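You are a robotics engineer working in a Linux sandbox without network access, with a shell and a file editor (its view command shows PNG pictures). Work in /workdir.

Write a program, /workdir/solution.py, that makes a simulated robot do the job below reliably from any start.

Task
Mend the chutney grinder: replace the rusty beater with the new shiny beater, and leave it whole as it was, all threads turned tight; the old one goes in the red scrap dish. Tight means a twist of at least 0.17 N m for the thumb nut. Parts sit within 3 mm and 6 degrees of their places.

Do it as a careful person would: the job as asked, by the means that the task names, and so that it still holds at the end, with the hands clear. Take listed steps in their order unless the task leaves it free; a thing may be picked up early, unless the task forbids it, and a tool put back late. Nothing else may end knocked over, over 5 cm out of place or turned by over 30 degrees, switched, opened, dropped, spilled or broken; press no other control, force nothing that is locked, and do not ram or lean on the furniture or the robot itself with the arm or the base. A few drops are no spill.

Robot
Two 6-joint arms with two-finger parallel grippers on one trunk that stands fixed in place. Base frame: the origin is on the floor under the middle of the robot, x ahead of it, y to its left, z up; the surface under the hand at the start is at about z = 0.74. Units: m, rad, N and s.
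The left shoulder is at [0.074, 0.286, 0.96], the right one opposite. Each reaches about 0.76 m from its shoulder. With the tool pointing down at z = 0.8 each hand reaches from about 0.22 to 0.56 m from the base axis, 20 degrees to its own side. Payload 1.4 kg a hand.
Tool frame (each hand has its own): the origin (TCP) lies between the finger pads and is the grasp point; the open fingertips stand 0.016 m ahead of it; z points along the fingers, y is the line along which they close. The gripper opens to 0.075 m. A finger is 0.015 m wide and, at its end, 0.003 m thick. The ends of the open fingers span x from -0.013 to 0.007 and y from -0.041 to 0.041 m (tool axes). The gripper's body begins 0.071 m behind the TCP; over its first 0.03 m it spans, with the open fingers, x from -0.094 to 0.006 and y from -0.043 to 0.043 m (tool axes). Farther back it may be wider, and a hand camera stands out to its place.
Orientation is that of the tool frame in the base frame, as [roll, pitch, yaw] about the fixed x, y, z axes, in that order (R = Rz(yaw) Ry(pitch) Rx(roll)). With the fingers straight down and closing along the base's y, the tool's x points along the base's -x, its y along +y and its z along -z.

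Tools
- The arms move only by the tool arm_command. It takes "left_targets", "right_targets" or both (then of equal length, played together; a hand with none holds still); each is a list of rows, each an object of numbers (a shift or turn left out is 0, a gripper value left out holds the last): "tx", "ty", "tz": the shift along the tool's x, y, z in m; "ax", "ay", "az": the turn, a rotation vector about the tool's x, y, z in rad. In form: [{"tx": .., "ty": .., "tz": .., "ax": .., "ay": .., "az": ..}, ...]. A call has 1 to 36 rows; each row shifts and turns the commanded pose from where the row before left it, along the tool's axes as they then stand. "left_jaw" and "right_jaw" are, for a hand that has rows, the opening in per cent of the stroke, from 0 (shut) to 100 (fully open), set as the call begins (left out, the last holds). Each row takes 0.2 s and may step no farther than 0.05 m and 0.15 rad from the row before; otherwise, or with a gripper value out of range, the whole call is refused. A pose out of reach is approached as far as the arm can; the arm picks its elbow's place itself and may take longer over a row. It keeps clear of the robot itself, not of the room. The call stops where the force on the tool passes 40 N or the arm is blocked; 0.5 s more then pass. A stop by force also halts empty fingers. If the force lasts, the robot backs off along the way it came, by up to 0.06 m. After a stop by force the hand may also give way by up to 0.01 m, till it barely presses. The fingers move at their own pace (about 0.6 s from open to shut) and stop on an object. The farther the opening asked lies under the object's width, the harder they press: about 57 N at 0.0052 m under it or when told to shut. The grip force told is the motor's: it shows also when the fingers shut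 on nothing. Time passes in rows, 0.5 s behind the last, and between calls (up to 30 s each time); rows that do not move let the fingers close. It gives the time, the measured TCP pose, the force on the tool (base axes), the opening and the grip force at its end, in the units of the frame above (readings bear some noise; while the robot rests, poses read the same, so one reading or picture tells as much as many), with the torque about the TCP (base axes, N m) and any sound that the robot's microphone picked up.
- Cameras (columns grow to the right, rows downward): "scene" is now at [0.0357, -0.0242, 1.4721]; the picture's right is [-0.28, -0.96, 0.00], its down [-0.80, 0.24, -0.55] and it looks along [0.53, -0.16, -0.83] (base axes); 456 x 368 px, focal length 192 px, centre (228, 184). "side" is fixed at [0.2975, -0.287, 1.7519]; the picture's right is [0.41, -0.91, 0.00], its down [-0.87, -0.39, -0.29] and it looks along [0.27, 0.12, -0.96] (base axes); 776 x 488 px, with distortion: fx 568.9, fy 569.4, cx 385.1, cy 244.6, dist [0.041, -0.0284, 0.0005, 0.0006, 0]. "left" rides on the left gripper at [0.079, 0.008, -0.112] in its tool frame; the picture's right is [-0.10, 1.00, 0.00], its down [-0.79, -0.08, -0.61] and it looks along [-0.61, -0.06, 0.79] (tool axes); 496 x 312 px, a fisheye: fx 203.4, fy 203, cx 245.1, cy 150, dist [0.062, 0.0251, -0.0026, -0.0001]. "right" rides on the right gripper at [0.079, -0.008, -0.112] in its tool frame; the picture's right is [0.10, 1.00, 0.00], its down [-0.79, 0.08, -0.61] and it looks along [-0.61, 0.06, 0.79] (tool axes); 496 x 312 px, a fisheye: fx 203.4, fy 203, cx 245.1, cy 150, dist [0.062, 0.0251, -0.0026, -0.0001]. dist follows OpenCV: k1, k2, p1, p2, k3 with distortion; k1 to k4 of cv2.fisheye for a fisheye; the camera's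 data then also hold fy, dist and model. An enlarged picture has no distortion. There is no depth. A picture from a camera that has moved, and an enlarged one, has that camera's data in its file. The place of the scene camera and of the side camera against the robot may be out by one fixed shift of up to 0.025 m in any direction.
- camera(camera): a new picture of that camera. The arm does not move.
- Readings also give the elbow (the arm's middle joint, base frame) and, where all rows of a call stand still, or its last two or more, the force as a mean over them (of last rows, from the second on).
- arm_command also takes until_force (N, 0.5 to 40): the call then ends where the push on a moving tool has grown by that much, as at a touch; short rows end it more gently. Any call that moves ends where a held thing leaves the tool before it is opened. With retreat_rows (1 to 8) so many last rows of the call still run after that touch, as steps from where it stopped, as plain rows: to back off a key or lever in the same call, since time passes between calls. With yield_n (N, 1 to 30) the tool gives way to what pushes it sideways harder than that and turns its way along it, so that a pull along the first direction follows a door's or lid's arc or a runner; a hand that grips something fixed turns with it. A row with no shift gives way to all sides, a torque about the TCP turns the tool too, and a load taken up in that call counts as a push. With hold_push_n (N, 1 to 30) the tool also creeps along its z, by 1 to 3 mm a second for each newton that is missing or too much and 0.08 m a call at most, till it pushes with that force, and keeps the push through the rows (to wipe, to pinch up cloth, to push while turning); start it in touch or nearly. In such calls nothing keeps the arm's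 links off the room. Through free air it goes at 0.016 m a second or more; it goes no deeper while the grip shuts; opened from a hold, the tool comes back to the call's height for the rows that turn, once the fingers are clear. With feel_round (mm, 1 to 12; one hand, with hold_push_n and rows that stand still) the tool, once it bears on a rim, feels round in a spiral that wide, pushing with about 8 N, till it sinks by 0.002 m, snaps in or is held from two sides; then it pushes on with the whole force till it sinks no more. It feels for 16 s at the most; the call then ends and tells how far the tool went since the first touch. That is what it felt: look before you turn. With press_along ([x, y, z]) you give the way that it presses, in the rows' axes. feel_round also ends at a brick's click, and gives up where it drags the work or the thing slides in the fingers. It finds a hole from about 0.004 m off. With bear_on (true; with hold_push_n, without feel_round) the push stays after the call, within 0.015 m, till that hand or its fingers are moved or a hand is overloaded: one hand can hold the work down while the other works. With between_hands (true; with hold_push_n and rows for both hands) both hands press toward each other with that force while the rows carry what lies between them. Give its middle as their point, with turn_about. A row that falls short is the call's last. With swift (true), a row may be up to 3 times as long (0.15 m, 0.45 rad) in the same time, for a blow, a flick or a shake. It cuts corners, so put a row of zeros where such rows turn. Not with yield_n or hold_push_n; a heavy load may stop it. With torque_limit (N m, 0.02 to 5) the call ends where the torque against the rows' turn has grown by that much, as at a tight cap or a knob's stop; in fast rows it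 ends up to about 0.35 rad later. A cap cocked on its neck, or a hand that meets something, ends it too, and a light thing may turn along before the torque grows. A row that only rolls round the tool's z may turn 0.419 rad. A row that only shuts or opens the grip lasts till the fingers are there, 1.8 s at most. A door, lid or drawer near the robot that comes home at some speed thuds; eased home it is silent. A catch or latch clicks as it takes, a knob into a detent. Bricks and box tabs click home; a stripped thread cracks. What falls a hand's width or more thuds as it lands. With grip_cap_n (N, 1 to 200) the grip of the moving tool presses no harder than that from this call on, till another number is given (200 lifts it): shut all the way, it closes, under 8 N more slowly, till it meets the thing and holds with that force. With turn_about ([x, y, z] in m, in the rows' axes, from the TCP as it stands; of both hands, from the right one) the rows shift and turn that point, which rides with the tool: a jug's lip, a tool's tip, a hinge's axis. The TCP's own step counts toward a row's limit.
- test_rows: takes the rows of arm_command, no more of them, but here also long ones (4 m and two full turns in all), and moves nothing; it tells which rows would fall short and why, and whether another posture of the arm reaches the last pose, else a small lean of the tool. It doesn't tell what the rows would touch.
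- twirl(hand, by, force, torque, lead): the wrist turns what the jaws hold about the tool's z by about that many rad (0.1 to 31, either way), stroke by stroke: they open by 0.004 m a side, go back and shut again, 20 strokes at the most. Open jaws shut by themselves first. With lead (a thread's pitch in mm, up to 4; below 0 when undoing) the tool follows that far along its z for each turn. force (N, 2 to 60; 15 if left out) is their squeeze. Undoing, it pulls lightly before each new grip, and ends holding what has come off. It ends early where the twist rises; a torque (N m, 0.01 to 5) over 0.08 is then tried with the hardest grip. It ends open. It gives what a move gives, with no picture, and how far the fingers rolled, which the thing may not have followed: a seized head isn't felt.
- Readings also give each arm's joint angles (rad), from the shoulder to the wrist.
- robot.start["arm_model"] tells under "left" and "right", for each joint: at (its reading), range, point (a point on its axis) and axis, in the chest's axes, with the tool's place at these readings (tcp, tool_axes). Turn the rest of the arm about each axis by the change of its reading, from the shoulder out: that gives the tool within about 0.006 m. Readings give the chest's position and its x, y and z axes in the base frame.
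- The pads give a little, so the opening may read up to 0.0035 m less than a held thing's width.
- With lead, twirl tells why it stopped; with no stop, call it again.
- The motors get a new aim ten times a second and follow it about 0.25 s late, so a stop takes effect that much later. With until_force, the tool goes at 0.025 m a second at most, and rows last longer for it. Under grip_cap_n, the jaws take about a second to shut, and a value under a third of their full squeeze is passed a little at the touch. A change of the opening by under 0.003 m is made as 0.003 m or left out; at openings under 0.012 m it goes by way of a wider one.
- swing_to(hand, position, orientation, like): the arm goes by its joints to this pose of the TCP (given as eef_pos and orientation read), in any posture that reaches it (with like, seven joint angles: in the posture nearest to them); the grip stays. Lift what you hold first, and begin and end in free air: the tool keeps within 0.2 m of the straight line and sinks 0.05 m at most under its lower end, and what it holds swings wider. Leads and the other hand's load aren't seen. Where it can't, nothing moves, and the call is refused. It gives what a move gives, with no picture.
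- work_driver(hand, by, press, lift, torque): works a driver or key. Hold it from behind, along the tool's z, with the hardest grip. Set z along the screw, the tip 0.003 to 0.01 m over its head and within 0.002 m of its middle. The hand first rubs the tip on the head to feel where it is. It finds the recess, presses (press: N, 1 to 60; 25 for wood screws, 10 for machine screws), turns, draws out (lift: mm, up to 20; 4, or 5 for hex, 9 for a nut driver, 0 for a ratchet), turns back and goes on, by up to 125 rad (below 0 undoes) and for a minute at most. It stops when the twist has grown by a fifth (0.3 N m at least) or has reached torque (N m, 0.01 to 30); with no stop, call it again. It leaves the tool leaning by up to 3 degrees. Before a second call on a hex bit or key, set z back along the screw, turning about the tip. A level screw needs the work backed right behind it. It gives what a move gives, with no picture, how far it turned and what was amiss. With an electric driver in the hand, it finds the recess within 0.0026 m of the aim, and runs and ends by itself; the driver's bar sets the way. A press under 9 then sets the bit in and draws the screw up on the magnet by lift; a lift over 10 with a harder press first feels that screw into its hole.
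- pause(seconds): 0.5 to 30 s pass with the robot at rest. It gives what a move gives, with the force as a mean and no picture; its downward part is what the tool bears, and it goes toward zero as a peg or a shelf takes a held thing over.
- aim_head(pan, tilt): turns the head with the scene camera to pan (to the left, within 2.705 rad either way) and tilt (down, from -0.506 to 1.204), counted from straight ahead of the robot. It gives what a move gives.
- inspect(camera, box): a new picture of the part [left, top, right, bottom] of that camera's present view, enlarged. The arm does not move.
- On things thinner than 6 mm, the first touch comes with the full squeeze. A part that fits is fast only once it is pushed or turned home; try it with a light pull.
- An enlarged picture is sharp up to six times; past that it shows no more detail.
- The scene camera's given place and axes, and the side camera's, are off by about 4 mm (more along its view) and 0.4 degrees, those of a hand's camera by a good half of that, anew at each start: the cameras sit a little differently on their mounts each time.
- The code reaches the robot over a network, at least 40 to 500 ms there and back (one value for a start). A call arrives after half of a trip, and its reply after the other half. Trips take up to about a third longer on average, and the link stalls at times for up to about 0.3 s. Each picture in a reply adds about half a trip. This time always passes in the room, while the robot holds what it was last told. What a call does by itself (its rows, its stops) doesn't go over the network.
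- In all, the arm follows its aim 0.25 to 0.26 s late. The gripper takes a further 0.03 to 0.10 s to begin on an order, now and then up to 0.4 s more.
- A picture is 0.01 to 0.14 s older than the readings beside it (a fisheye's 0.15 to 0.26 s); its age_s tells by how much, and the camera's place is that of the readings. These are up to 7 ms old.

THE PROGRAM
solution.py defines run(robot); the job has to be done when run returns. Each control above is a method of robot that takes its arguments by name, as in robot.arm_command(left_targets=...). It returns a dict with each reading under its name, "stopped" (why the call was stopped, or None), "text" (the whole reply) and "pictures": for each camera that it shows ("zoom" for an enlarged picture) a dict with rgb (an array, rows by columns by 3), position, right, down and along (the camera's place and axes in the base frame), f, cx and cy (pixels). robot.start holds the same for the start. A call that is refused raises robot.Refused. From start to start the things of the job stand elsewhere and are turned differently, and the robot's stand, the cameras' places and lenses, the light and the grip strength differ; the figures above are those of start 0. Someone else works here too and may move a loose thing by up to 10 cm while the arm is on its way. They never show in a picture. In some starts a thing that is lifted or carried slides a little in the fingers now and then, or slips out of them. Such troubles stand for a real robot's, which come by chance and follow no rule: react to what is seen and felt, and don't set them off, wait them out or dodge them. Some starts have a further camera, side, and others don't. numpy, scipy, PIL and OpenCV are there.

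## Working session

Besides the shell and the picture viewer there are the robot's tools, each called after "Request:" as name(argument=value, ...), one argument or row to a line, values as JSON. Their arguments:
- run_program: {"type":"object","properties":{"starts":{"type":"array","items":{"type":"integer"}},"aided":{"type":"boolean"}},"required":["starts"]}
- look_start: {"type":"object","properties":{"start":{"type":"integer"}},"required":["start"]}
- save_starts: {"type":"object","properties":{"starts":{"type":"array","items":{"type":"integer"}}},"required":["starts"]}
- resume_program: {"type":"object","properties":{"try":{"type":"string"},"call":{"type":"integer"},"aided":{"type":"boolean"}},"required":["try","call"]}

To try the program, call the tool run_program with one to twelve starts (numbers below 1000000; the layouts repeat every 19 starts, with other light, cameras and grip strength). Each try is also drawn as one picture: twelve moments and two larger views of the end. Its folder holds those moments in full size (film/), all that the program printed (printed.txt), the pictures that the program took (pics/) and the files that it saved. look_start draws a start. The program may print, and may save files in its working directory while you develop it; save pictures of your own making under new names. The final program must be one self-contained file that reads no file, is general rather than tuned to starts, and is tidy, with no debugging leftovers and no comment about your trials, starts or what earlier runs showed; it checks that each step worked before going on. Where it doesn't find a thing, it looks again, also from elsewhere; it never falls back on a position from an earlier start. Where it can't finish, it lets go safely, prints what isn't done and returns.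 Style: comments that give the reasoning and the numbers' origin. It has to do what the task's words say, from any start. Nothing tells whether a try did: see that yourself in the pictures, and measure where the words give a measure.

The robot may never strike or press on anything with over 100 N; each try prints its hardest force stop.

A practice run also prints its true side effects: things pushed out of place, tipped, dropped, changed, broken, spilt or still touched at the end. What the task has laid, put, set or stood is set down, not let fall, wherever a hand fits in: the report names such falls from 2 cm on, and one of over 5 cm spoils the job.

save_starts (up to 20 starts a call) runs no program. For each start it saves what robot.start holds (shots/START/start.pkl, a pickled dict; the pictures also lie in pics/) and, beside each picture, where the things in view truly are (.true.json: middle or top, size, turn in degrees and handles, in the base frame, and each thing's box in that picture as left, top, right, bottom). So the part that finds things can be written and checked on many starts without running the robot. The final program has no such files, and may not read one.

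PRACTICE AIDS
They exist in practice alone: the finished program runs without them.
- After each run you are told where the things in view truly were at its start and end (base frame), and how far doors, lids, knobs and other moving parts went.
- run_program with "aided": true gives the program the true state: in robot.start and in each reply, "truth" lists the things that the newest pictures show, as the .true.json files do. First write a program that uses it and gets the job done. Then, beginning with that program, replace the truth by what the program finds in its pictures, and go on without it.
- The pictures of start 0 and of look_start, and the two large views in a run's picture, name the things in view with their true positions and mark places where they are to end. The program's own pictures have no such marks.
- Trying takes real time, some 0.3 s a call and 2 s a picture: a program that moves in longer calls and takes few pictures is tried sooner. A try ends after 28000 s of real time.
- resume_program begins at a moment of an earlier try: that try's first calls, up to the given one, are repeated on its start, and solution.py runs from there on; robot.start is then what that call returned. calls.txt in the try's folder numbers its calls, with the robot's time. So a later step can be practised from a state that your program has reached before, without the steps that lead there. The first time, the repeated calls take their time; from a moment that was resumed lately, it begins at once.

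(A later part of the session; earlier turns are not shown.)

```bash
cd /workdir && cat src/p6_bench.py src/p7_moves.py
```

```text
# ---------------------------------------------------------------- the bench

def circle(radius, count):
    return np.array([radius * heading(a) for a in np.arange(count) * 2 * np.pi / count])


def posts_at(points, radius, height):
    return [(x, y, radius, height) for x, y, _ in points]


class Thing:
    """A thing's edges, its bulk as upright posts (x, y, radius, height), and where it was last known."""

    def __init__(self, name, shape, posts):
        self.name, self.at = name, None
        self.reshape(shape, posts)

    def reshape(self, shape, posts):
        self.shape, self.posts = shape, np.array(posts, float)
        self.radius = (np.hypot(self.posts[:, 0], self.posts[:, 1]) + self.posts[:, 2]).max()
        self.height = self.posts[:, 3].max()

    @property
    def middle(self):
        return self.at.p + self.at.R[:, 2] * self.height / 2

    def placed_posts(self):
        feet = self.at.p + self.posts[:, :2] @ rot_z(self.at.yaw)[:, :2].T
        return np.c_[feet[:, :2], self.posts[:, 2], feet[:, 2] + self.posts[:, 3]]


class Part(Thing):
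    """A thing that gets picked up. The jaws read `width` on it, with the fingertips `grip` over its foot."""

    def __init__(self, name, shape, posts, width, grip, on_stud=None):
        super().__init__(name, shape, posts)
        self.width, self.grip = width, grip
        self.loose_shape, self.stud_shape, self.in_jar = shape, on_stud or shape, False
        self.outline = np.r_[shape.points[::4], circle(posts[0][2], 12)]

    def put(self, p, R, in_jar=False):
        self.at, self.in_jar = Sighting(p, R), in_jar
        self.shape = self.stud_shape if in_jar else self.loose_shape

    def holds(self, azimuth):
        """Ways to take hold: a cost, the point between the fingertips, the hand's yaw, the width there."""
        return [(0.0, self.at.p + self.grip * UP, azimuth + roll, self.width) for roll in np.arange(-8, 9) * 0.2]


class Lid(Part):
    def holds(self, azimuth):
        return [(0.0, self.at.p + self.grip * UP, self.at.yaw + flip, self.width) for flip in (0, np.pi)]


class Beater(Part):
    def __init__(self, name, rusty):
        blades = [(r * x, r * y, 0) for r in (0.014, 0.022, 0.030) for x, y, _ in circle(1, 4)]
        super().__init__(name, BEATER, [(0, 0, 0.009, BEATER_HEIGHT)] + posts_at(blades, 0.005, 0.0095),
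                         0.0169, 0.011, BEATER_ON_STUD)
        self.rusty = rusty

    def holds(self, azimuth):
        """Over the low blades the fingers get 3.5 mm more of the hub. A blade is for a hub out of reach."""
        p, yaw = self.at.p, self.at.yaw
        holds = [(0.0, p + 0.0075 * UP, yaw + side * np.pi / 2, self.width) for side in (1, -1)]
        holds += [(0.25, *hold[1:]) for hold in super().holds(azimuth)]
        for quarter in range(4):
            point = p - 0.026 * heading(yaw + quarter * np.pi / 2) + (0.0015, 0.004)[quarter % 2] * UP
            holds += [(0.6 + 0.2 * abs(off), point, yaw + quarter * np.pi / 2 + off, 0.0075) for off in np.arange(-3, 4) * 0.2]
        return holds


HANDLE_POSTS = [(r, 0, 0.015, 0.115) for r in (0.072, 0.087, 0.102)]
CLOSED_JAR_POSTS = [(0, 0, 0.070, 0.02), (0, 0, 0.063, 0.116), (0, 0, 0.02, 0.144)] + HANDLE_POSTS
OPEN_JAR_POSTS = [(0, 0, 0.070, 0.02)] + posts_at(circle(0.0565, 60), 0.003, 0.111) + HANDLE_POSTS


class Bench:
    """The things of the job, as far as they have been found."""

    def __init__(self):
        self.jar = Thing("jar", CLOSED_JAR, CLOSED_JAR_POSTS)
        self.tray = Thing("tray", TRAY, posts_at(TRAY.points[::2], 0.005, 0.016))
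        self.dish = Thing("scrap dish", DISH, posts_at(DISH.points[::2], 0.004, 0.022))
        self.stud = Thing("stud", STUD, [(0, 0, 0.01, STUD_HEIGHT)])
        self.lid = Lid("lid", LID, [(0, 0, 0.056, 0.012), (0, 0, 0.063, 0.012), (0.081, 0, 0.018, 0.012), (0, 0, 0.02, 0.04)],
                       0.0133, 0.0235)
        self.nut = Part("thumb nut", NUT, [(0, 0, 0.012, NUT_HEIGHT)], 0.0228, 0.003)
        self.collar = Part("collar", COLLAR, [(0, 0, 0.01, COLLAR_HEIGHT)], 0.0186, 0.0015, COLLAR_ON_STUD)
        self.old, self.new = Beater("rusty beater", True), Beater("shiny beater", False)
        self.parts = [self.lid, self.nut, self.collar, self.old, self.new]
        self.holder = None          # the other hand, as a Thing, while it holds the jar's handle
        self.limit = -np.inf        # the hands keep left of this y: the bench ends at the tray's far side

    def level(self, p):
        """The height of what a thing lying at p rests on."""
        for thing, half in ((self.tray, (0.12, 0.112)), (self.dish, (0.047, 0.047))):
            if thing.at and np.all(np.abs((p - thing.at.p) @ thing.at.R)[:2] < half):
                return TABLE_Z + FLOOR
        return TABLE_Z

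    def posts(self, ignoring=()):
        things = [self.jar, self.tray, self.dish, self.holder] + [part for part in self.parts if not part.in_jar]
        return np.concatenate([np.array([[0, 0, 0, 0.0]])] + [
            thing.placed_posts() for thing in things if thing and thing.at and thing not in ignoring])


def room_between(points, posts):
    """The least distance from points to posts (negative inside one)."""
    aside = np.hypot(points[:, :1] - posts[:, 0], points[:, 1:2] - posts[:, 1]) - posts[:, 2]
    above = points[:, 2:] - posts[:, 3]
    return float(np.where((aside > 0) & (above > 0), np.hypot(aside, above), np.maximum(aside, above)).min())


def finger_points(opening):
    depth = np.linspace(0, 0.07, 11)
    outer = opening / 2 + np.clip(0.52 * depth - 0.0035, 0.003 + 0.2 * depth, 0.027)
    return np.concatenate([np.c_[x + 0 * depth, s * outer, 0.0145 - depth]
                           for s in (1, -1) for x in (0.006, -0.55 * depth, -0.005 - 1.1 * depth)])


def body_points(opening):
    """The gripper's rail, its motor with the wrist, and the camera on its stalk, in the tool's axes."""
    half = max(0.043, opening / 2 + 0.027)
    rail = [(x, y, z) for x in (-0.094, -0.06, -0.027, 0.006) for y in np.linspace(-half, half, 5) for z in (-0.058, -0.095)]
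    motor = [point + (-0.044, 0, z) for point in circle(0.045, 8) for z in (-0.13, -0.17, -0.21)]
    camera = [(0.079 + x, y, -0.112 + z) for x in (-0.04, -0.011, 0.008) for y in (-0.02, 0.02) for z in (-0.01, 0.008)]
    return np.array(rail + motor + camera)


def grasp_pose(point, yaw, lean):
    """The tool pose with the fingertips' lowest corner level with the point and the pads centred over it."""
    R = down(yaw, lean)
    return at_height(point - R @ (0.007 * lean, 0, 0.0145), point[2] - R[2] @ (0.006, 0, 0.0145)), R


def locate(thing, views, around, within, spread, count=3):
    """Sightings of an upright thing with its foot near a point, the best first."""
    shape, step = thing.shape, 0.7 * thing.shape.spacing
    sheet = Sheet(around - thing.radius - within, around + thing.radius + within, step)
    starts = search(shape, views, sheet, around[2], count=count)
    return sorted((refine(shape, views, start, spread, 3 * step) for start in starts), key=lambda found: -found.fit)


# ---------------------------------------------------------------- a hand at the bench

class Slipped(Failed):
    """What the hand held has left it."""


Plan = namedtuple("Plan", "cost p R detail")

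SURE = 0.45         # true sightings in enlarged pictures fit with 0.6 to 0.9, false ones with 0.3 at most
STANDING = np.array([0.004, 0.004, 0.0015, 0.004, 0.004, 0.1])      # how far a search may be off, for refine()


class Hand(Arm):
    """An arm that knows what stands on the bench and what it holds."""

    def __init__(self, robot, hand, bench):
        super().__init__(robot, hand)
        self.bench, self.held, self.parked = bench, None, np.array([0.27, 0.31 * self.side, 1.0])
        self.hold, self.hold_width = None, 0.0      # the held part's pose in the tool's axes; the jaws' reading

    def _send(self, rows, jaw=None, **options):
        done = super()._send(rows, jaw, **options)
        if self.held and self.width < 0.5 * self.hold_width:
            part, p = self.held, self.held_at().p
            self.held = None
            part.put(at_height(p, self.bench.level(p)), np.eye(3))
            raise Slipped(f"the {part.name} slipped out of the fingers")
        return done

    def held_at(self, pose=None):
        p, R = pose or self.pose()
        return Sighting(p + R @ self.hold.p, R @ self.hold.R)

    def pose_for(self, p, R):
        """The tool pose that brings the held part to this pose."""
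        R = R @ self.hold.R.T
        return p - R @ self.hold.p, R

    def covers(self):
        solids = super().covers()
        for solid in self.held.loose_shape.solids if self.held else ():
            normals = solid[:, :3] @ self.hold.R.T
            solids.append(np.c_[normals, solid[:, 3] + normals @ self.hold.p + 0.001])
        return solids

    # ------------------------------------------------------------ finding room

    def clearance(self, poses, opening, ignoring=(), touching=False):
        """The least distance between the hand, with what it holds, and all else, over these poses.

        `touching` allows the fingers and what they hold down onto the bench.
        """
        posts, body = self.bench.posts([self.held, *ignoring]), body_points(opening)
        outline = np.r_[body, finger_points(opening)]
        if self.held:
            outline = np.r_[outline, self.hold.p + self.held.outline @ self.hold.R.T]
        least = np.inf
        for p, R in poses:
            points = p + outline @ R.T
            least = min(least, room_between(points, posts), points[:, 1].min() - self.bench.limit,
                        points[:len(body) if touching else None, 2].min() - TABLE_Z)
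        return least

    def best_of(self, plans, opening, ignoring=()):
        """The plan with most room less its cost, or None. 0.3 rad for each joint and 12 mm all round is ample."""
        best, best_worth = None, -np.inf
        plans = [plan._replace(cost=plan.cost + 0.03 * np.linalg.norm(turn_of(self.R.T @ plan.R))) for plan in plans]
        for plan in sorted(plans, key=lambda plan: plan.cost):
            room = min(self.margin(plan.p, plan.R) / 0.3, 1)
            if room > 0 and room - plan.cost > best_worth:
                room = min(room, (self.clearance([(plan.p, plan.R)], opening, ignoring, True) - 0.001) / 0.012)
                if room > 0 and room - plan.cost > best_worth:
                    best, best_worth = plan, room - plan.cost
            if 1 - plan.cost <= best_worth:
                break
        return best

    def drawn_in(self, p, R, margin):
        """The pose, moved toward the shoulder as far as it takes to leave the joints this margin."""
        for pull in np.arange(0, 0.1, 0.002):
            nearer = p - pull * heading(self.azimuth(p))
            if self.margin(nearer, R) > margin - 1e-6:
                return nearer, R
        return p, R

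    def above(self, p, R, rise):
        return self.drawn_in(p + rise * UP, R, min(0.1, self.margin(p, R)))

    def way_to(self, p, R, opening):
        """Up, across and down, no higher than it takes to pass everything by 2 cm."""
        start, ways = (self.p, self.R), []
        if flat_distance(self.p, p) < 0.01 and np.linalg.norm(turn_of(self.R.T @ R)) < 0.1:
            return self.line(start, (p, R))
        for z in np.arange(min(self.p[2], p[2]), 1.05, 0.015):
            first, last = self.above(*start, max(z - self.p[2], 0)), self.above(p, R, max(z - p[2], 0))
            margin = min(0.1, self.margin(*first), self.margin(*last))
            across = [self.drawn_in(*pose, margin) for pose in self.line(first, last, 0.03, 0.13)]
            if min(self.margin(*pose) for pose in across) > -0.02:
                room = self.clearance([first] + across, opening)
                ways.append((room, self.line(start, first) + [first] + across + [last] + self.line(last, (p, R))))
                if room > 0.02:
                    break
        most = max([room for room, _ in ways], default=0)
        if most < 0.001:
            raise Failed(f"the {self.hand} hand has no clear way to {np.round(p, 2)}")
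        return next(way for room, way in ways if room > min(most, 0.02) - 0.002)

    def travel(self, p, R, opening=None):
        for _ in range(3):
            self.unsure = True
            if self.follow(self.way_to(p, R, max(self.width, opening or 0)), rest=1, jaw=opening):
                return
        raise Failed(f"the {self.hand} arm is blocked on its way to {np.round(p, 2)}")

    def rise(self, height, step=0.02, **options):
        return self.move(*self.above(self.p, self.R, height), step=step, **options)

    def park(self):
        if np.linalg.norm(self.p - self.parked) > 0.02:
            self.travel(self.parked, down(0.0))

    # ------------------------------------------------------------ looking at things

    def sight(self, thing, within=0.015):
        """Looks whether the thing is about where it is thought to be; if so, notes where exactly."""
        view = self.look(thing.middle, thing.radius + within)
        sightings = locate(thing, [view], thing.at.p, within, STANDING)
        log_sighting(self, thing, view, sightings)  # DEV
        if not sightings or sightings[0].fit < SURE:
            return False
        thing.at = sightings[0]
        return True

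    def overlook(self, target, radius, bearing=0.0):
        """Goes where the camera has a near, steep and open view of a patch, from the bearing if it can."""
        patch, place = target + np.r_[circle(radius, 12), circle(radius / 2, 6)], self.errors.camera_in_tool()[0]
        plans = []
        for roll, lean, distance, ray in product((0, 0.6, -0.6, 1.2, -1.2), (0, 0.25, 0.5, 0.75), (0.2, 0.26, 0.33),
                                                 ((-0.15, 0, 1), (-0.4, 0, 1), (-0.4, 0.55, 1), (-0.4, -0.55, 1))):
            R = down(self.azimuth(target) + roll, lean)
            ray = R @ ray / np.linalg.norm(ray)
            p = target - distance * ray - R @ place
            if p[2] > TABLE_Z + 0.08 and self.margin(p, R) > 0.05:
                lens = self.lens_at(p, R)
                hidden = 1 - lens.shows(patch, lens.project(patch)).mean()
                plans.append(Plan(hidden + distance / ray[2] ** 2 + 0.2 * abs(roll - bearing), p, R, None))
        plan = self.best_of(plans, self.width)
        if plan:
            self.travel(plan.p, plan.R)
        return plan is not None

    def find(self, thing):
        """Searches the bench patch by patch, outward from where the thing was last known."""
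        last = thing.at
        patches = [last.p + (x, y, 0) for x, y in product(np.arange(-6, 7) * 0.1, repeat=2)]
        patches = [p for p in patches if 0.25 < p[0] < 0.85 and self.bench.limit < p[1] < 0.25]
        patches.sort(key=lambda p: flat_distance(p, last.p))
        for patches, bearing in ((patches[:9], 0.0), (patches[:9], -1.2), (patches[9:], 0.0)):
            for p in patches:
                thing.at = None
                p = at_height(p, self.bench.level(p) if isinstance(thing, Part) else TABLE_Z)
                if self.overlook(p, thing.radius + 0.05, bearing):
                    thing.at = Sighting(p, np.eye(3))
                    if self.sight(thing, 0.06):
                        return
        thing.at = last
        raise Failed(f"the {thing.name} is nowhere to be seen")

    def check_hold(self):
        """Measures how the held part sits in the fingers, for it may have slid."""
        part, guess = self.held, self.held_at()
        view = self.look(guess.p + guess.R[:, 2] * part.height / 2, part.radius + 0.008)
        view.covers = gripper_solids(self.width)
        found = refine(part.loose_shape, [view], guess, [0.0015] * 3 + [0.03, 0.03, 0.1], 0.003)
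        log_sighting(self, part, view, [found], guess)  # DEV
        if found.fit > SURE:
            p, R = view.tool
            self.hold = Sighting((found.p - p) @ R, R.T @ found.R)
        return found.fit > SURE

    # ------------------------------------------------------------ taking hold and letting go

    def plan_grasp(self, part, leans, yaws=None, dearest=np.inf):
        azimuth = self.azimuth(part.at.p)
        plans = [Plan(cost + 0.3 * abs(lean - leans[0]), *grasp_pose(point, yaw, lean), (point, width))
                 for cost, point, yaw, width in part.holds(azimuth) for lean in leans
                 if cost <= dearest and (yaws is None or abs(wrap(yaw - np.mean(yaws))) <= np.ptp(yaws) / 2)]
        return self.best_of(plans, part.width + 0.016, [part])

    def grasp(self, part, planner):
        """Shuts the fingers on the part, having seen it from just above. False if planner() has no way to."""
        opening = part.width + 0.016
        for _ in range(8):
            plan = planner()
            if plan is None:
                return False
            self.travel(*self.above(plan.p, plan.R, 0.04), opening)
            if not self.sight(part):
                self.find(part)
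                continue
            first, plan = plan, planner()
            if plan is None or flat_distance(plan.p, first.p) > 0.008 or np.linalg.norm(turn_of(plan.R.T @ first.R)) > 0.25:
                continue        # it lies elsewhere than was thought: look again from over the new place
            self.move(*self.above(plan.p, plan.R, 0.015))
            if self.move(plan.p, plan.R, step=0.006, rest=1):
                self.settle(0.0008, tries=3)
                point, width = plan.detail
                if abs(self.grip(0) - width) < 0.002:
                    p, R = self.pose()
                    centred = part.at.p - R[:, 1] * ((point - p) @ R[:, 1])      # the jaws centre what they close on
                    self.held, self.hold_width = part, self.width
                    self.hold = Sighting((centred - p) @ R, R.T @ part.at.R)
                    return True
                self.grip(opening)
            self.rise(0.04)
        raise Failed(f"the fingers get no proper hold of the {part.name}")

    def let_go(self, in_jar=False):
        part, at = self.held, self.held_at()
        self.held = None
        part.put(at.p if in_jar else at_height(at.p, self.bench.level(at.p)), rot_z(at.yaw), in_jar)
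        self.grip(self.hold_width + 0.016)

    def set_down(self, planner):
        """Lowers the held part onto the place that planner() gives, lets go and draws back."""
        for looked in (False, True):
            plan = planner()
            if plan is None:
                raise Failed(f"there is no way to set the {self.held.name} down")
            self.travel(*self.above(plan.p, plan.R, 0.025))
            if not looked:
                self.check_hold()
        self.settle(0.0015, tries=2, upright=False)
        self.move(plan.p - 0.001 * UP, plan.R, step=0.006, rest=1)
        self.let_go()
        self.rise(0.04)


# ---------------------------------------------------------------- sliding the jar by the lid's fin

class FinGrip(namedtuple("FinGrip", "hand flip lean")):
    def pose(self, centre, yaw):
        # The fin stands from 0.122 to 0.144 m over the bench.
        return grasp_pose(at_height(centre, TABLE_Z + 0.1275), yaw + self.flip, self.lean)

    def margin(self, centre, yaw, rise=0.0):
        p, R = self.pose(centre, yaw)
        return self.hand.margin(p + rise * UP, R)


def plan_slide(hands, start, goal):
    """The first of as few slides as the joints allow from pose to pose (centre, yaw): grip, centre, yaw.

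    The jar keeps to the straight line; how far it has turned at each change of grip is searched on a grid.
    """
    grips = [FinGrip(*how) for how in product(hands, (0, np.pi), (0.0, 0.25, -0.25, 0.5, -0.5, 0.75, -0.75))]
    nodes = np.array(list(product(range(7), range(13))))
    poses = [(start[0] + (goal[0] - start[0]) * i / 6, start[1] + (goal[1] - start[1]) * j / 12) for i, j in nodes]
    held = np.array([[grip.margin(*pose) for pose in poses] for grip in grips])
    clear = np.array([[grip.margin(*pose, rise=0.025) for pose in poses] for grip in grips])
    line = np.rint(nodes[:, None, None] + (nodes[None, :, None] - nodes[:, None, None])
                   * np.linspace(0, 1, 13)[:, None]).astype(int) @ [13, 1]
    room = np.minimum(held[:, line].min(-1), np.minimum(clear[:, :, None], clear[:, None, :]))
    # More than 0.2 rad of room gains nothing; beyond that an upright hand is surest.
    room = np.minimum(room, 0.2) - np.array([0.3 * grip.lean ** 2 for grip in grips])[:, None, None]
    choice, room = room.argmax(0), room.max(0)
    best, first = room[0], np.arange(len(nodes))
    for wanted in (0.12, 0.05, 0.0):
        if best[-1] > wanted:
            return (grips[choice[0, first[-1]]], *poses[first[-1]])
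        through = np.minimum(best[:, None], room)
        best, first = through.max(0), first[through.argmax(0)]
    raise Failed("the jar stands where no hand can take hold of it")
```

```bash
cd /workdir && cat src/p8_job.py
```

```text
# ---------------------------------------------------------------- the job

WORK_YAW = np.radians(133)      # at work, the jar's handle points to the left arm
HANDLE_WIDTH = 0.021
PITCH = 0.00125                 # the stud is M8
LEANS = (0.2, 0.0, 0.35, 0.5, 0.6, 0.7, 0.75, 0.8, 0.85, 0.9, 0.95)


def handle_yaw(yaw):
    """Counted so that the handle swings round by the robot's side, where nothing stands."""
    return wrap(yaw + 1.9) - 1.9


class Job:
    """The jar is light and loose, so the left hand holds its handle while the right one does the work."""

    def __init__(self, robot):
        self.bench = Bench()
        self.left, self.right = (Hand(robot, hand, self.bench) for hand in ("left", "right"))
        self.home = None        # where the jar stood

    def steps(self):
        bench = self.bench
        return [("look round", self.look_round),
                ("lay the shiny beater ready", self.lay_new_beater_ready),
                ("bring the jar between the hands", self.bring_jar),
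                ("hold the jar", self.hold_jar),
                ("take off the lid", self.take_off_lid),
                ("take off the thumb nut", self.take_off_nut),
                ("take off the collar", self.take_off_collar),
                ("put the rusty beater in the scrap dish", self.scrap_old_beater),
                ("fit the shiny beater", lambda: self.fit(bench.new, bench.stud)),
                ("fit the collar", lambda: self.fit(bench.collar, bench.new)),
                ("screw on the thumb nut", self.screw_on_nut),
                ("tighten the thumb nut", self.tighten_nut),
                ("shut the lid", self.shut_lid),
                ("put the jar back", self.put_jar_back)]

    # ------------------------------------------------------------ getting ready

    def look_round(self):
        bench, views = self.bench, {}
        for hand in (self.right, self.left):
            hand.swing(hand.parked, down(0.0))
        for hand in (self.left, self.right):
            views[hand] = hand.survey()
            agreeing = hand.errors.fit(views[hand])
            dbg("calibration", hand.hand, agreeing, np.degrees(hand.errors.x[:6]).round(2), hand.errors.x[6:].round(4))  # DEV
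            if agreeing < 500:
                raise Failed(f"the {hand.hand} hand's pictures don't show enough to place it by")
            hand.aim_here()
            hand.swing(hand.parked, down(0.0))
            # The fit leaves the height of the arm's frame open by some millimetres; the jar's foot settles it.
            bench.jar.at = self.spot(bench.jar, views[hand])
            hand.errors.shift[2] -= bench.jar.at.p[2] - TABLE_Z
            hand.aim_here()
            for view in views[hand]:
                hand.errors.place(view)
        bench.jar.at.p[2] = TABLE_Z
        for thing in (bench.tray, bench.dish):
            thing.at = self.spot(thing, views[self.right])
            thing.at.p[2] = TABLE_Z
        bench.tray.at.R = rot_z(wrap(bench.tray.at.yaw, np.pi / 2))
        bench.limit = bench.tray.at.p[1] - 0.12
        self.views = views[self.right]

    def spot(self, thing, views):
        sightings = locate(thing, views, np.array([0.55, -0.15, TABLE_Z]), 0.25, [0.005] * 3 + [0.002, 0.002, 0.1])
        log_sighting(self.right, thing, None, sightings)  # DEV
        return sightings[0]

    def on_tray(self, offset, yaws=None):
        """Plans to set the held part on the tray, as near to this offset from its middle as there is room."""
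        bench, hand = self.bench, self.right
        part, tray = hand.held, bench.tray.at
        others = [other for other in bench.parts if other.at and other is not part and not other.in_jar]
        plans = []
        for x, y in product(np.arange(-6, 7) * 0.015, repeat=2):
            p = at_height(tray.p + tray.R @ (offset[0] + x, offset[1] + y, 0), TABLE_Z + FLOOR)
            if np.abs((p - tray.p) @ tray.R)[:2].max() < 0.1025 - min(part.radius, 0.05) and all(
                    room_between(p + part.outline, other.placed_posts()) > 0.012 for other in others):
                for roll in np.arange(-3, 4) * 0.3:
                    # The part is turned about the upright so that the hand stands at this roll.
                    yaw = hand.azimuth(p) + roll - yaw_of(hand.hold.R.T)
                    plans.append(Plan(6 * np.hypot(x, y) + 0.1 * abs(roll), *hand.pose_for(p, rot_z(yaw)), None))
        return hand.best_of(plans, part.width + 0.016)

    def pick_anyhow(self, part):
        hand = self.right
        if not hand.grasp(part, lambda: hand.plan_grasp(part, LEANS)):
            raise Failed(f"the {part.name} lies out of reach")
        hand.rise(0.02, step=0.007)

    def lay_new_beater_ready(self):
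        """It lies so far off that the hand must lean to reach it; from the tray it can be taken upright."""
        hand, new = self.right, self.bench.new
        sheet = Sheet((0.4, self.bench.limit), (0.85, 0.2), 0.002)
        guesses = search(BEATER, self.views, sheet, TABLE_Z, count=4)
        log_sighting(hand, new, None, guesses)  # DEV
        for guess in guesses:
            if hand.overlook(guess.p, new.radius + 0.01):
                new.at = guess
                if hand.sight(new, 0.03):
                    break
                new.at = None
        else:
            new.at = guesses[0]
            hand.find(new)
        self.pick_anyhow(new)
        hand.set_down(lambda: self.on_tray((0.04, 0.06)))

    def slide_jar(self, goal, goal_yaw):
        jar = self.bench.jar
        for _ in range(10):
            start, yaw = at_height(jar.at.p, 0), handle_yaw(jar.at.yaw)
            if flat_distance(start, goal) < 0.015 and abs(yaw - handle_yaw(goal_yaw)) < 0.12:
                return
            grip, end, end_yaw = plan_slide((self.right, self.left), (start, yaw), (at_height(goal, 0), handle_yaw(goal_yaw)))
            hand = grip.hand
            dbg("jar move", hand.hand, False, grip.flip, grip.lean, start, yaw, "->", end, end_yaw)  # DEV
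            (self.left if hand is self.right else self.right).park()
            hand.travel(*hand.above(*grip.pose(start, yaw), 0.045), 0.04)
            if not hand.sight(jar, 0.03):
                hand.find(jar)
                continue
            if flat_distance(jar.at.p, start) > 0.02 or abs(handle_yaw(jar.at.yaw) - yaw) > 0.15:
                continue
            start, yaw = at_height(jar.at.p, 0), handle_yaw(jar.at.yaw)
            p, R = grip.pose(start, yaw)
            hand.move(*hand.above(p, R, 0.025))
            if hand.move(p, R, step=0.008, rest=1):
                hand.settle(0.001, tries=3)
                if abs(hand.grip(0) - self.bench.lid.width) < 0.003:
                    self.home = self.home or jar.at
                    # Taking most of the jar's weight lets it slide without tipping; lifting it would pull the lid off.
                    n = int(max(abs(end_yaw - yaw) / 0.08, flat_distance(start, end) / 0.008)) + 2
                    poses = [grip.pose(start + (end - start) * u, yaw + (end_yaw - yaw) * u) for u in np.arange(n + 1) / n]
                    hand.follow([(p + 0.002 * UP, R) for p, R in poses] + poses[-1:], rest=1)
                    p, R = hand.pose()
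                    jar.at = Sighting(at_height(end + p - poses[-1][0], TABLE_Z), rot_z(yaw_of(R) - grip.flip))
            hand.grip(0.04)
            hand.rise(0.045)
            if not hand.sight(jar, 0.03):
                hand.find(jar)
        raise Failed("the jar doesn't slide to where it should")

    def bring_jar(self):
        # The tray lies at the bench's front edge, and the jar's foot must stay on the bench.
        tray = self.bench.tray.at.p
        self.slide_jar(np.array([max(0.41, tray[0] - 0.045), max(-0.09, tray[1] + 0.22), 0]), WORK_YAW)

    def hold_jar(self):
        """The left hand takes the handle almost level, which leaves the room over the jar free."""
        hand, bench, jar = self.left, self.bench, self.bench.jar
        self.right.park()
        for _ in range(4):
            if not (hand.overlook(jar.at.p + LID_SEAT * UP, 0.07) and hand.sight(jar, 0.03)):
                hand.find(jar)
                self.bring_jar()
                continue
            p, R = at_height(jar.at.p + 0.11 * heading(jar.at.yaw), 0.82), down(jar.at.yaw + np.pi, 1.2)
            hand.travel(p + 0.065 * UP, R, 0.05)
            if hand.move(p, R, step=0.01, rest=1):
                hand.settle(0.0015, tries=3)
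                if abs(hand.grip(0) - HANDLE_WIDTH) < 0.003:
                    outline = (p + np.r_[body_points(hand.width), finger_points(hand.width)] @ R.T - jar.at.p) @ jar.at.R
                    bench.holder = Thing("left hand", None, [(x, y, 0.004, z) for x, y, z in outline])
                    bench.holder.at = jar.at
                    return
                hand.grip(0.05)
            hand.rise(0.065)
        raise Failed("the left hand gets no hold of the jar's handle")

    def release_jar(self):
        if self.bench.holder:
            self.bench.holder = None
            self.left.grip(0.05)
            self.left.rise(0.07, step=0.012)
            self.left.park()

    # ------------------------------------------------------------ taking apart

    def take_off_lid(self):
        hand, bench, jar, lid = self.right, self.bench, self.bench.jar, self.bench.lid
        hand.travel(*hand.above(*grasp_pose(jar.at.p + (LID_SEAT + lid.grip) * UP, jar.at.yaw + np.pi, 0), 0.04), 0.03)
        if not hand.sight(jar, 0.03):
            raise Failed("the jar is not in the left hand")
        bench.holder.at = jar.at
        bench.stud.at = Sighting(jar.at.p + STUD_FOOT * UP, np.eye(3))
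        lid.put(jar.at.p + LID_SEAT * UP, rot_z(jar.at.yaw), in_jar=True)
        jar.reshape(OPEN_JAR, OPEN_JAR_POSTS)
        if not hand.grasp(lid, lambda: hand.plan_grasp(lid, (0.0,), (jar.at.yaw + 2.6, jar.at.yaw + 3.7))):
            raise Failed("the lid is out of reach")
        for _ in range(10):
            hand.rise(0.003, rest=1)
            if "pop" in hand.heard:
                break
        if not hand.rise(0.015, step=0.005, rest=2) or hand.force[2] < -8:
            raise Failed("the lid doesn't come off")
        hand.set_down(lambda: self.on_tray((0.0, -0.04)))

    def seat(self, part):
        """How high over the flange the part's foot is when it is in its place."""
        bench = self.bench
        return {bench.collar: BEATER_HEIGHT, bench.nut: BEATER_HEIGHT + COLLAR_HEIGHT}.get(part, 0.0)

    @property
    def free_yaws(self):
        """The yaws at which the right hand's broad side stays clear of the left hand."""
        yaw = wrap(self.bench.jar.at.yaw - WORK_YAW) + WORK_YAW
        return yaw - 3.65, yaw - 1.0

    def grasp_on_stud(self, part, planner):
        stud = self.bench.stud
        part.put(stud.at.p + self.seat(part) * UP, rot_z(self.bench.jar.at.yaw), in_jar=True)
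        if not self.right.grasp(part, planner):
            raise Failed(f"there is no way to take hold of the {part.name}")
        stud.at.p = part.at.p - self.seat(part) * UP

    def lift_off_stud(self):
        hand = self.right
        if not hand.rise(self.bench.stud.at.p[2] + STUD_HEIGHT + 0.008 - hand.held_at().p[2], step=0.006):
            raise Failed(f"the {hand.held.name} sticks on the stud")

    def nut_pose(self, yaw):
        return grasp_pose(self.bench.nut.at.p + self.bench.nut.grip * UP, yaw, 0.0)

    def nut_is_free(self):
        """Pulls at the nut. In free air the motors read 4 N at most; on its thread it lifts the jar."""
        hand, p = self.right, self.right.p
        for _ in range(4):
            hand.move(hand.p + 0.004 * UP, rest=2)
            if hand.force[2] < -6.5:
                hand.move(p, step=0.005)
                return False
        return True

    def take_off_nut(self):
        hand, nut, (first, last) = self.right, self.bench.nut, self.free_yaws
        self.grasp_on_stud(nut, lambda: Plan(0, *self.nut_pose(first), (nut.at.p, nut.width)))
        for stroke in range(1, 25):
            nut.at.p[2] += PITCH * (last - first) / (2 * np.pi)
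            hand.move(*self.nut_pose(last), angle=0.14)
            # The nut has 7.5 mm of thread under it, six turns; it is tried from the fourth on.
            if stroke * (last - first) > 4 * 2 * np.pi and self.nut_is_free():
                hand.set_down(lambda: self.on_tray((-0.085, 0.07)))
                return
            self.regrip_nut(first, look=stroke % 4 == 0)
        raise Failed("the thumb nut doesn't come off")

    def regrip_nut(self, yaw, look):
        hand, nut = self.right, self.bench.nut
        hand.held = None
        hand.move(*self.nut_pose(yaw), angle=0.14, jaw=nut.width + 0.014, wait=2)
        if look:
            hand.reset()
            if hand.sight(nut, 0.005):
                hand.move(*self.nut_pose(yaw))
        if abs(hand.grip(0) - nut.width) > 0.002:
            raise Failed("the thumb nut is no longer between the fingers")
        p, R = hand.pose()
        hand.held, hand.hold = nut, Sighting((nut.at.p - p) @ R * [1, 0, 1], R.T)

    def take_off_collar(self):
        hand, collar = self.right, self.bench.collar
        self.grasp_on_stud(collar, lambda: hand.plan_grasp(collar, (0.3,), self.free_yaws))
        self.lift_off_stud()
        hand.set_down(lambda: self.on_tray((-0.04, 0.07)))

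    def into_dish(self):
        """Plans to set the held beater in the dish. Leaning further for reach lets one blade touch first."""
        hand, dish, plans = self.right, self.bench.dish.at, []
        outline, azimuth = hand.held.outline, hand.azimuth(dish.p)
        for roll, lean, short in product(np.arange(-6, 7) * 0.1, np.arange(0.2, 1.11, 0.05), (0, 0.005, 0.01, 0.015)):
            R = down(azimuth + roll, lean) @ hand.hold.R
            rise = -(outline @ R[2]).min()
            p = at_height(dish.p - short * heading(azimuth), TABLE_Z + FLOOR + rise)
            if np.abs((p + outline @ R.T - dish.p) @ dish.R)[:, :2].max() < 0.043:
                plans.append(Plan(25 * rise + 10 * short, *hand.pose_for(p, R), rise))
        return hand.best_of(plans, hand.held.width + 0.016)

    def scrap_old_beater(self):
        hand, old, dish = self.right, self.bench.old, self.bench.dish
        self.grasp_on_stud(old, lambda: hand.plan_grasp(old, (0.38,), self.free_yaws, 0))
        self.lift_off_stud()
        if not (hand.overlook(dish.at.p, dish.radius) and hand.sight(dish, 0.03)):
            hand.find(dish)
        hand.set_down(self.into_dish)

    # ------------------------------------------------------------ putting together

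    def offer(self, part, under, yaw):
        """Brings the held part to just over the stud's tip, having looked at both; gives its seat's pose."""
        hand, stud = self.right, self.bench.stud
        tip = (STUD_HEIGHT - self.seat(part)) * UP

        def seated():
            # A round part is turned so that the hand stands at the yaw; the beater is turned to it itself.
            R = rot_z(yaw if isinstance(part, Beater) else yaw - yaw_of(hand.hold.R.T))
            return hand.pose_for(stud.at.p + self.seat(part) * UP, R)

        p, R = seated()
        hand.travel(p + tip + 0.035 * UP + R @ (0, 0.018, 0), R)       # from here the part doesn't hide the stud
        hand.check_hold()
        if not hand.sight(under, 0.008):
            raise Failed(f"the {under.name} is not in its place")
        stud.at.p = at_height(under.at.p, stud.at.p[2])
        p, R = seated()
        hand.move(p + tip + 0.025 * UP, R)
        hand.move(p + tip + 0.005 * UP, R, step=0.008, rest=1)
        hand.settle(0.0007, upright=False)
        return p, R

    def pick_to_fit(self, part, leans):
        hand = self.right
        if not hand.grasp(part, lambda: hand.plan_grasp(part, leans, dearest=0)):
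            self.pick_anyhow(part)
            hand.set_down(lambda: self.on_tray((-0.02, 0.06)))
            if not hand.grasp(part, lambda: hand.plan_grasp(part, leans, dearest=0)):
                raise Failed(f"there is no way to take hold of the {part.name}")
        hand.rise(0.02, step=0.007)

    def fit(self, part, under):
        """Slides the beater or the collar down the stud."""
        hand, stud = self.right, self.bench.stud
        self.pick_to_fit(part, (0.38 if isinstance(part, Beater) else 0.3,))
        yaw = np.mean(self.free_yaws) + 0.5
        if isinstance(part, Beater):
            # The low blades lie along the handle, as the old ones did; tightening drags them on by about 3 degrees.
            yaw = self.bench.jar.at.yaw + 0.05
            yaw += np.pi * (abs(wrap(yaw + yaw_of(hand.hold.R.T) - np.mean(self.free_yaws))) > np.pi / 2)
        for _ in range(4):
            p, R = self.offer(part, under, yaw)
            tip = stud.at.p[2] + STUD_HEIGHT
            hand.move(hand.p - 0.015 * UP, step=0.003, rest=2)
            if hand.held_at().p[2] < tip - 0.005 and hand.move(p - 0.002 * UP, R, step=0.005, rest=2):
                if hand.pose()[0][2] < p[2] + 0.003:
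                    hand.let_go(in_jar=True)
                    part.at.p = stud.at.p + self.seat(part) * UP
                    hand.rise(tip + 0.03 - hand.p[2])
                    return
            self.lift_off_stud()
        raise Failed(f"the {part.name} doesn't go onto the stud")

    def screw_on_nut(self):
        hand, bench, nut, (last, first) = self.right, self.bench, self.bench.nut, self.free_yaws
        self.pick_to_fit(nut, (0.0,))
        for _ in range(4):
            self.offer(nut, bench.collar, first)
            # 13 mm down leaves the nut pressed on the thread with some 12 N; turning it then makes it bite.
            hand.move(hand.p - 0.013 * UP, step=0.003, rest=1)
            hand.move(R=rot_z(last - first) @ hand.R, angle=0.14)
            height = hand.held_at().p[2]
            hand.move(at_height(hand.p, hand.pose()[0][2]))
            if not self.nut_is_free():
                break
        else:
            raise Failed("the thumb nut doesn't take the thread")
        nut.put(at_height(bench.stud.at.p, height), np.eye(3), in_jar=True)
        for stroke in range(25):
            self.regrip_nut(first, look=stroke % 4 == 0)
            nut.at.p[2] -= PITCH * (first - last) / (2 * np.pi)
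            if not hand.move(*self.nut_pose(last), angle=0.14, torque_limit=0.15):
                if nut.at.p[2] < bench.stud.at.p[2] + self.seat(nut) + 0.003:
                    return
        raise Failed("the thumb nut doesn't come down on the collar")

    def tighten_nut(self):
        """Turns on in small steps till the twist is 0.3 N m over the wrist's own friction."""
        hand, (last, first) = self.right, self.free_yaws
        hand.held = None
        hand.move(*self.nut_pose(first), angle=0.14, jaw=self.bench.nut.width + 0.014, wait=2)
        friction = []
        for i in range(1, 5):
            hand.move(*self.nut_pose(first - 0.05 * i), rest=3)
            friction.append(hand.torque[2])
        friction, most = max(friction), 0
        self.regrip_nut(first - 0.2, look=False)
        for yaw in np.arange(first - 0.2, last, -0.04):
            hand.move(*self.nut_pose(yaw), rest=2)
            most = max(most, hand.torque[2] - friction)
            if most > 0.3:
                break
        dbg("twist", most, friction)  # DEV
        hand.let_go(in_jar=True)
        hand.rise(0.05)
        if most < 0.2:
            raise Failed("the thumb nut doesn't get tight")

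    def shut_lid(self):
        """The lid's plug fits closely and cocks if set straight, so one edge goes in first."""
        hand, bench, lid, jar = self.right, self.bench, self.bench.lid, self.bench.jar
        self.pick_to_fit(lid, (0.0,))
        seat, R = bench.stud.at.p + (LID_SEAT - STUD_FOOT) * UP, rot_z(jar.at.yaw)
        side = R[:, 1]      # the edge nearest to the arm, so that the tilt adds to its reach

        def tilted(tilt, short, up):
            edge, tip = seat + 0.056 * side, turn(np.cross(UP, side) * tilt)
            return hand.pose_for(edge + tip @ (seat - edge) - short * side + up * UP, tip @ R)

        for _ in range(3):
            hand.travel(*tilted(0.12, 0.006, 0.025))
            hand.check_hold()
            hand.move(*tilted(0.12, 0.006, 0.02))
            hand.settle(0.001)
            hand.move(*tilted(0.12, 0.006, 0.003), step=0.005)
            hand.move(*tilted(0.12, -0.004, 0.003), step=0.003, rest=2)
            hand.follow([tilted(tilt, -0.004, 0.0006 + 0.02 * tilt) for tilt in np.linspace(0.11, 0, 12)], rest=2)
            for depth in np.arange(1, 7) * 0.003:
                if "snap" in hand.heard or not hand.move(*tilted(0, 0, -depth), step=0.002, rest=2):
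                    break
            if "snap" in hand.heard:
                hand.move(at_height(hand.p, hand.pose()[0][2]))
                hand.let_go(in_jar=True)
                hand.rise(0.045)
                jar.reshape(CLOSED_JAR, CLOSED_JAR_POSTS)
                if not hand.sight(jar):
                    raise Failed("the lid doesn't sit on the jar")
                return
            hand.move(*tilted(0, 0, 0.025), step=0.005)
        raise Failed("the lid doesn't snap shut")

    def put_jar_back(self):
        self.release_jar()
        self.slide_jar(self.home.p, self.home.yaw)
        for hand in (self.left, self.right):
            hand.park()
```

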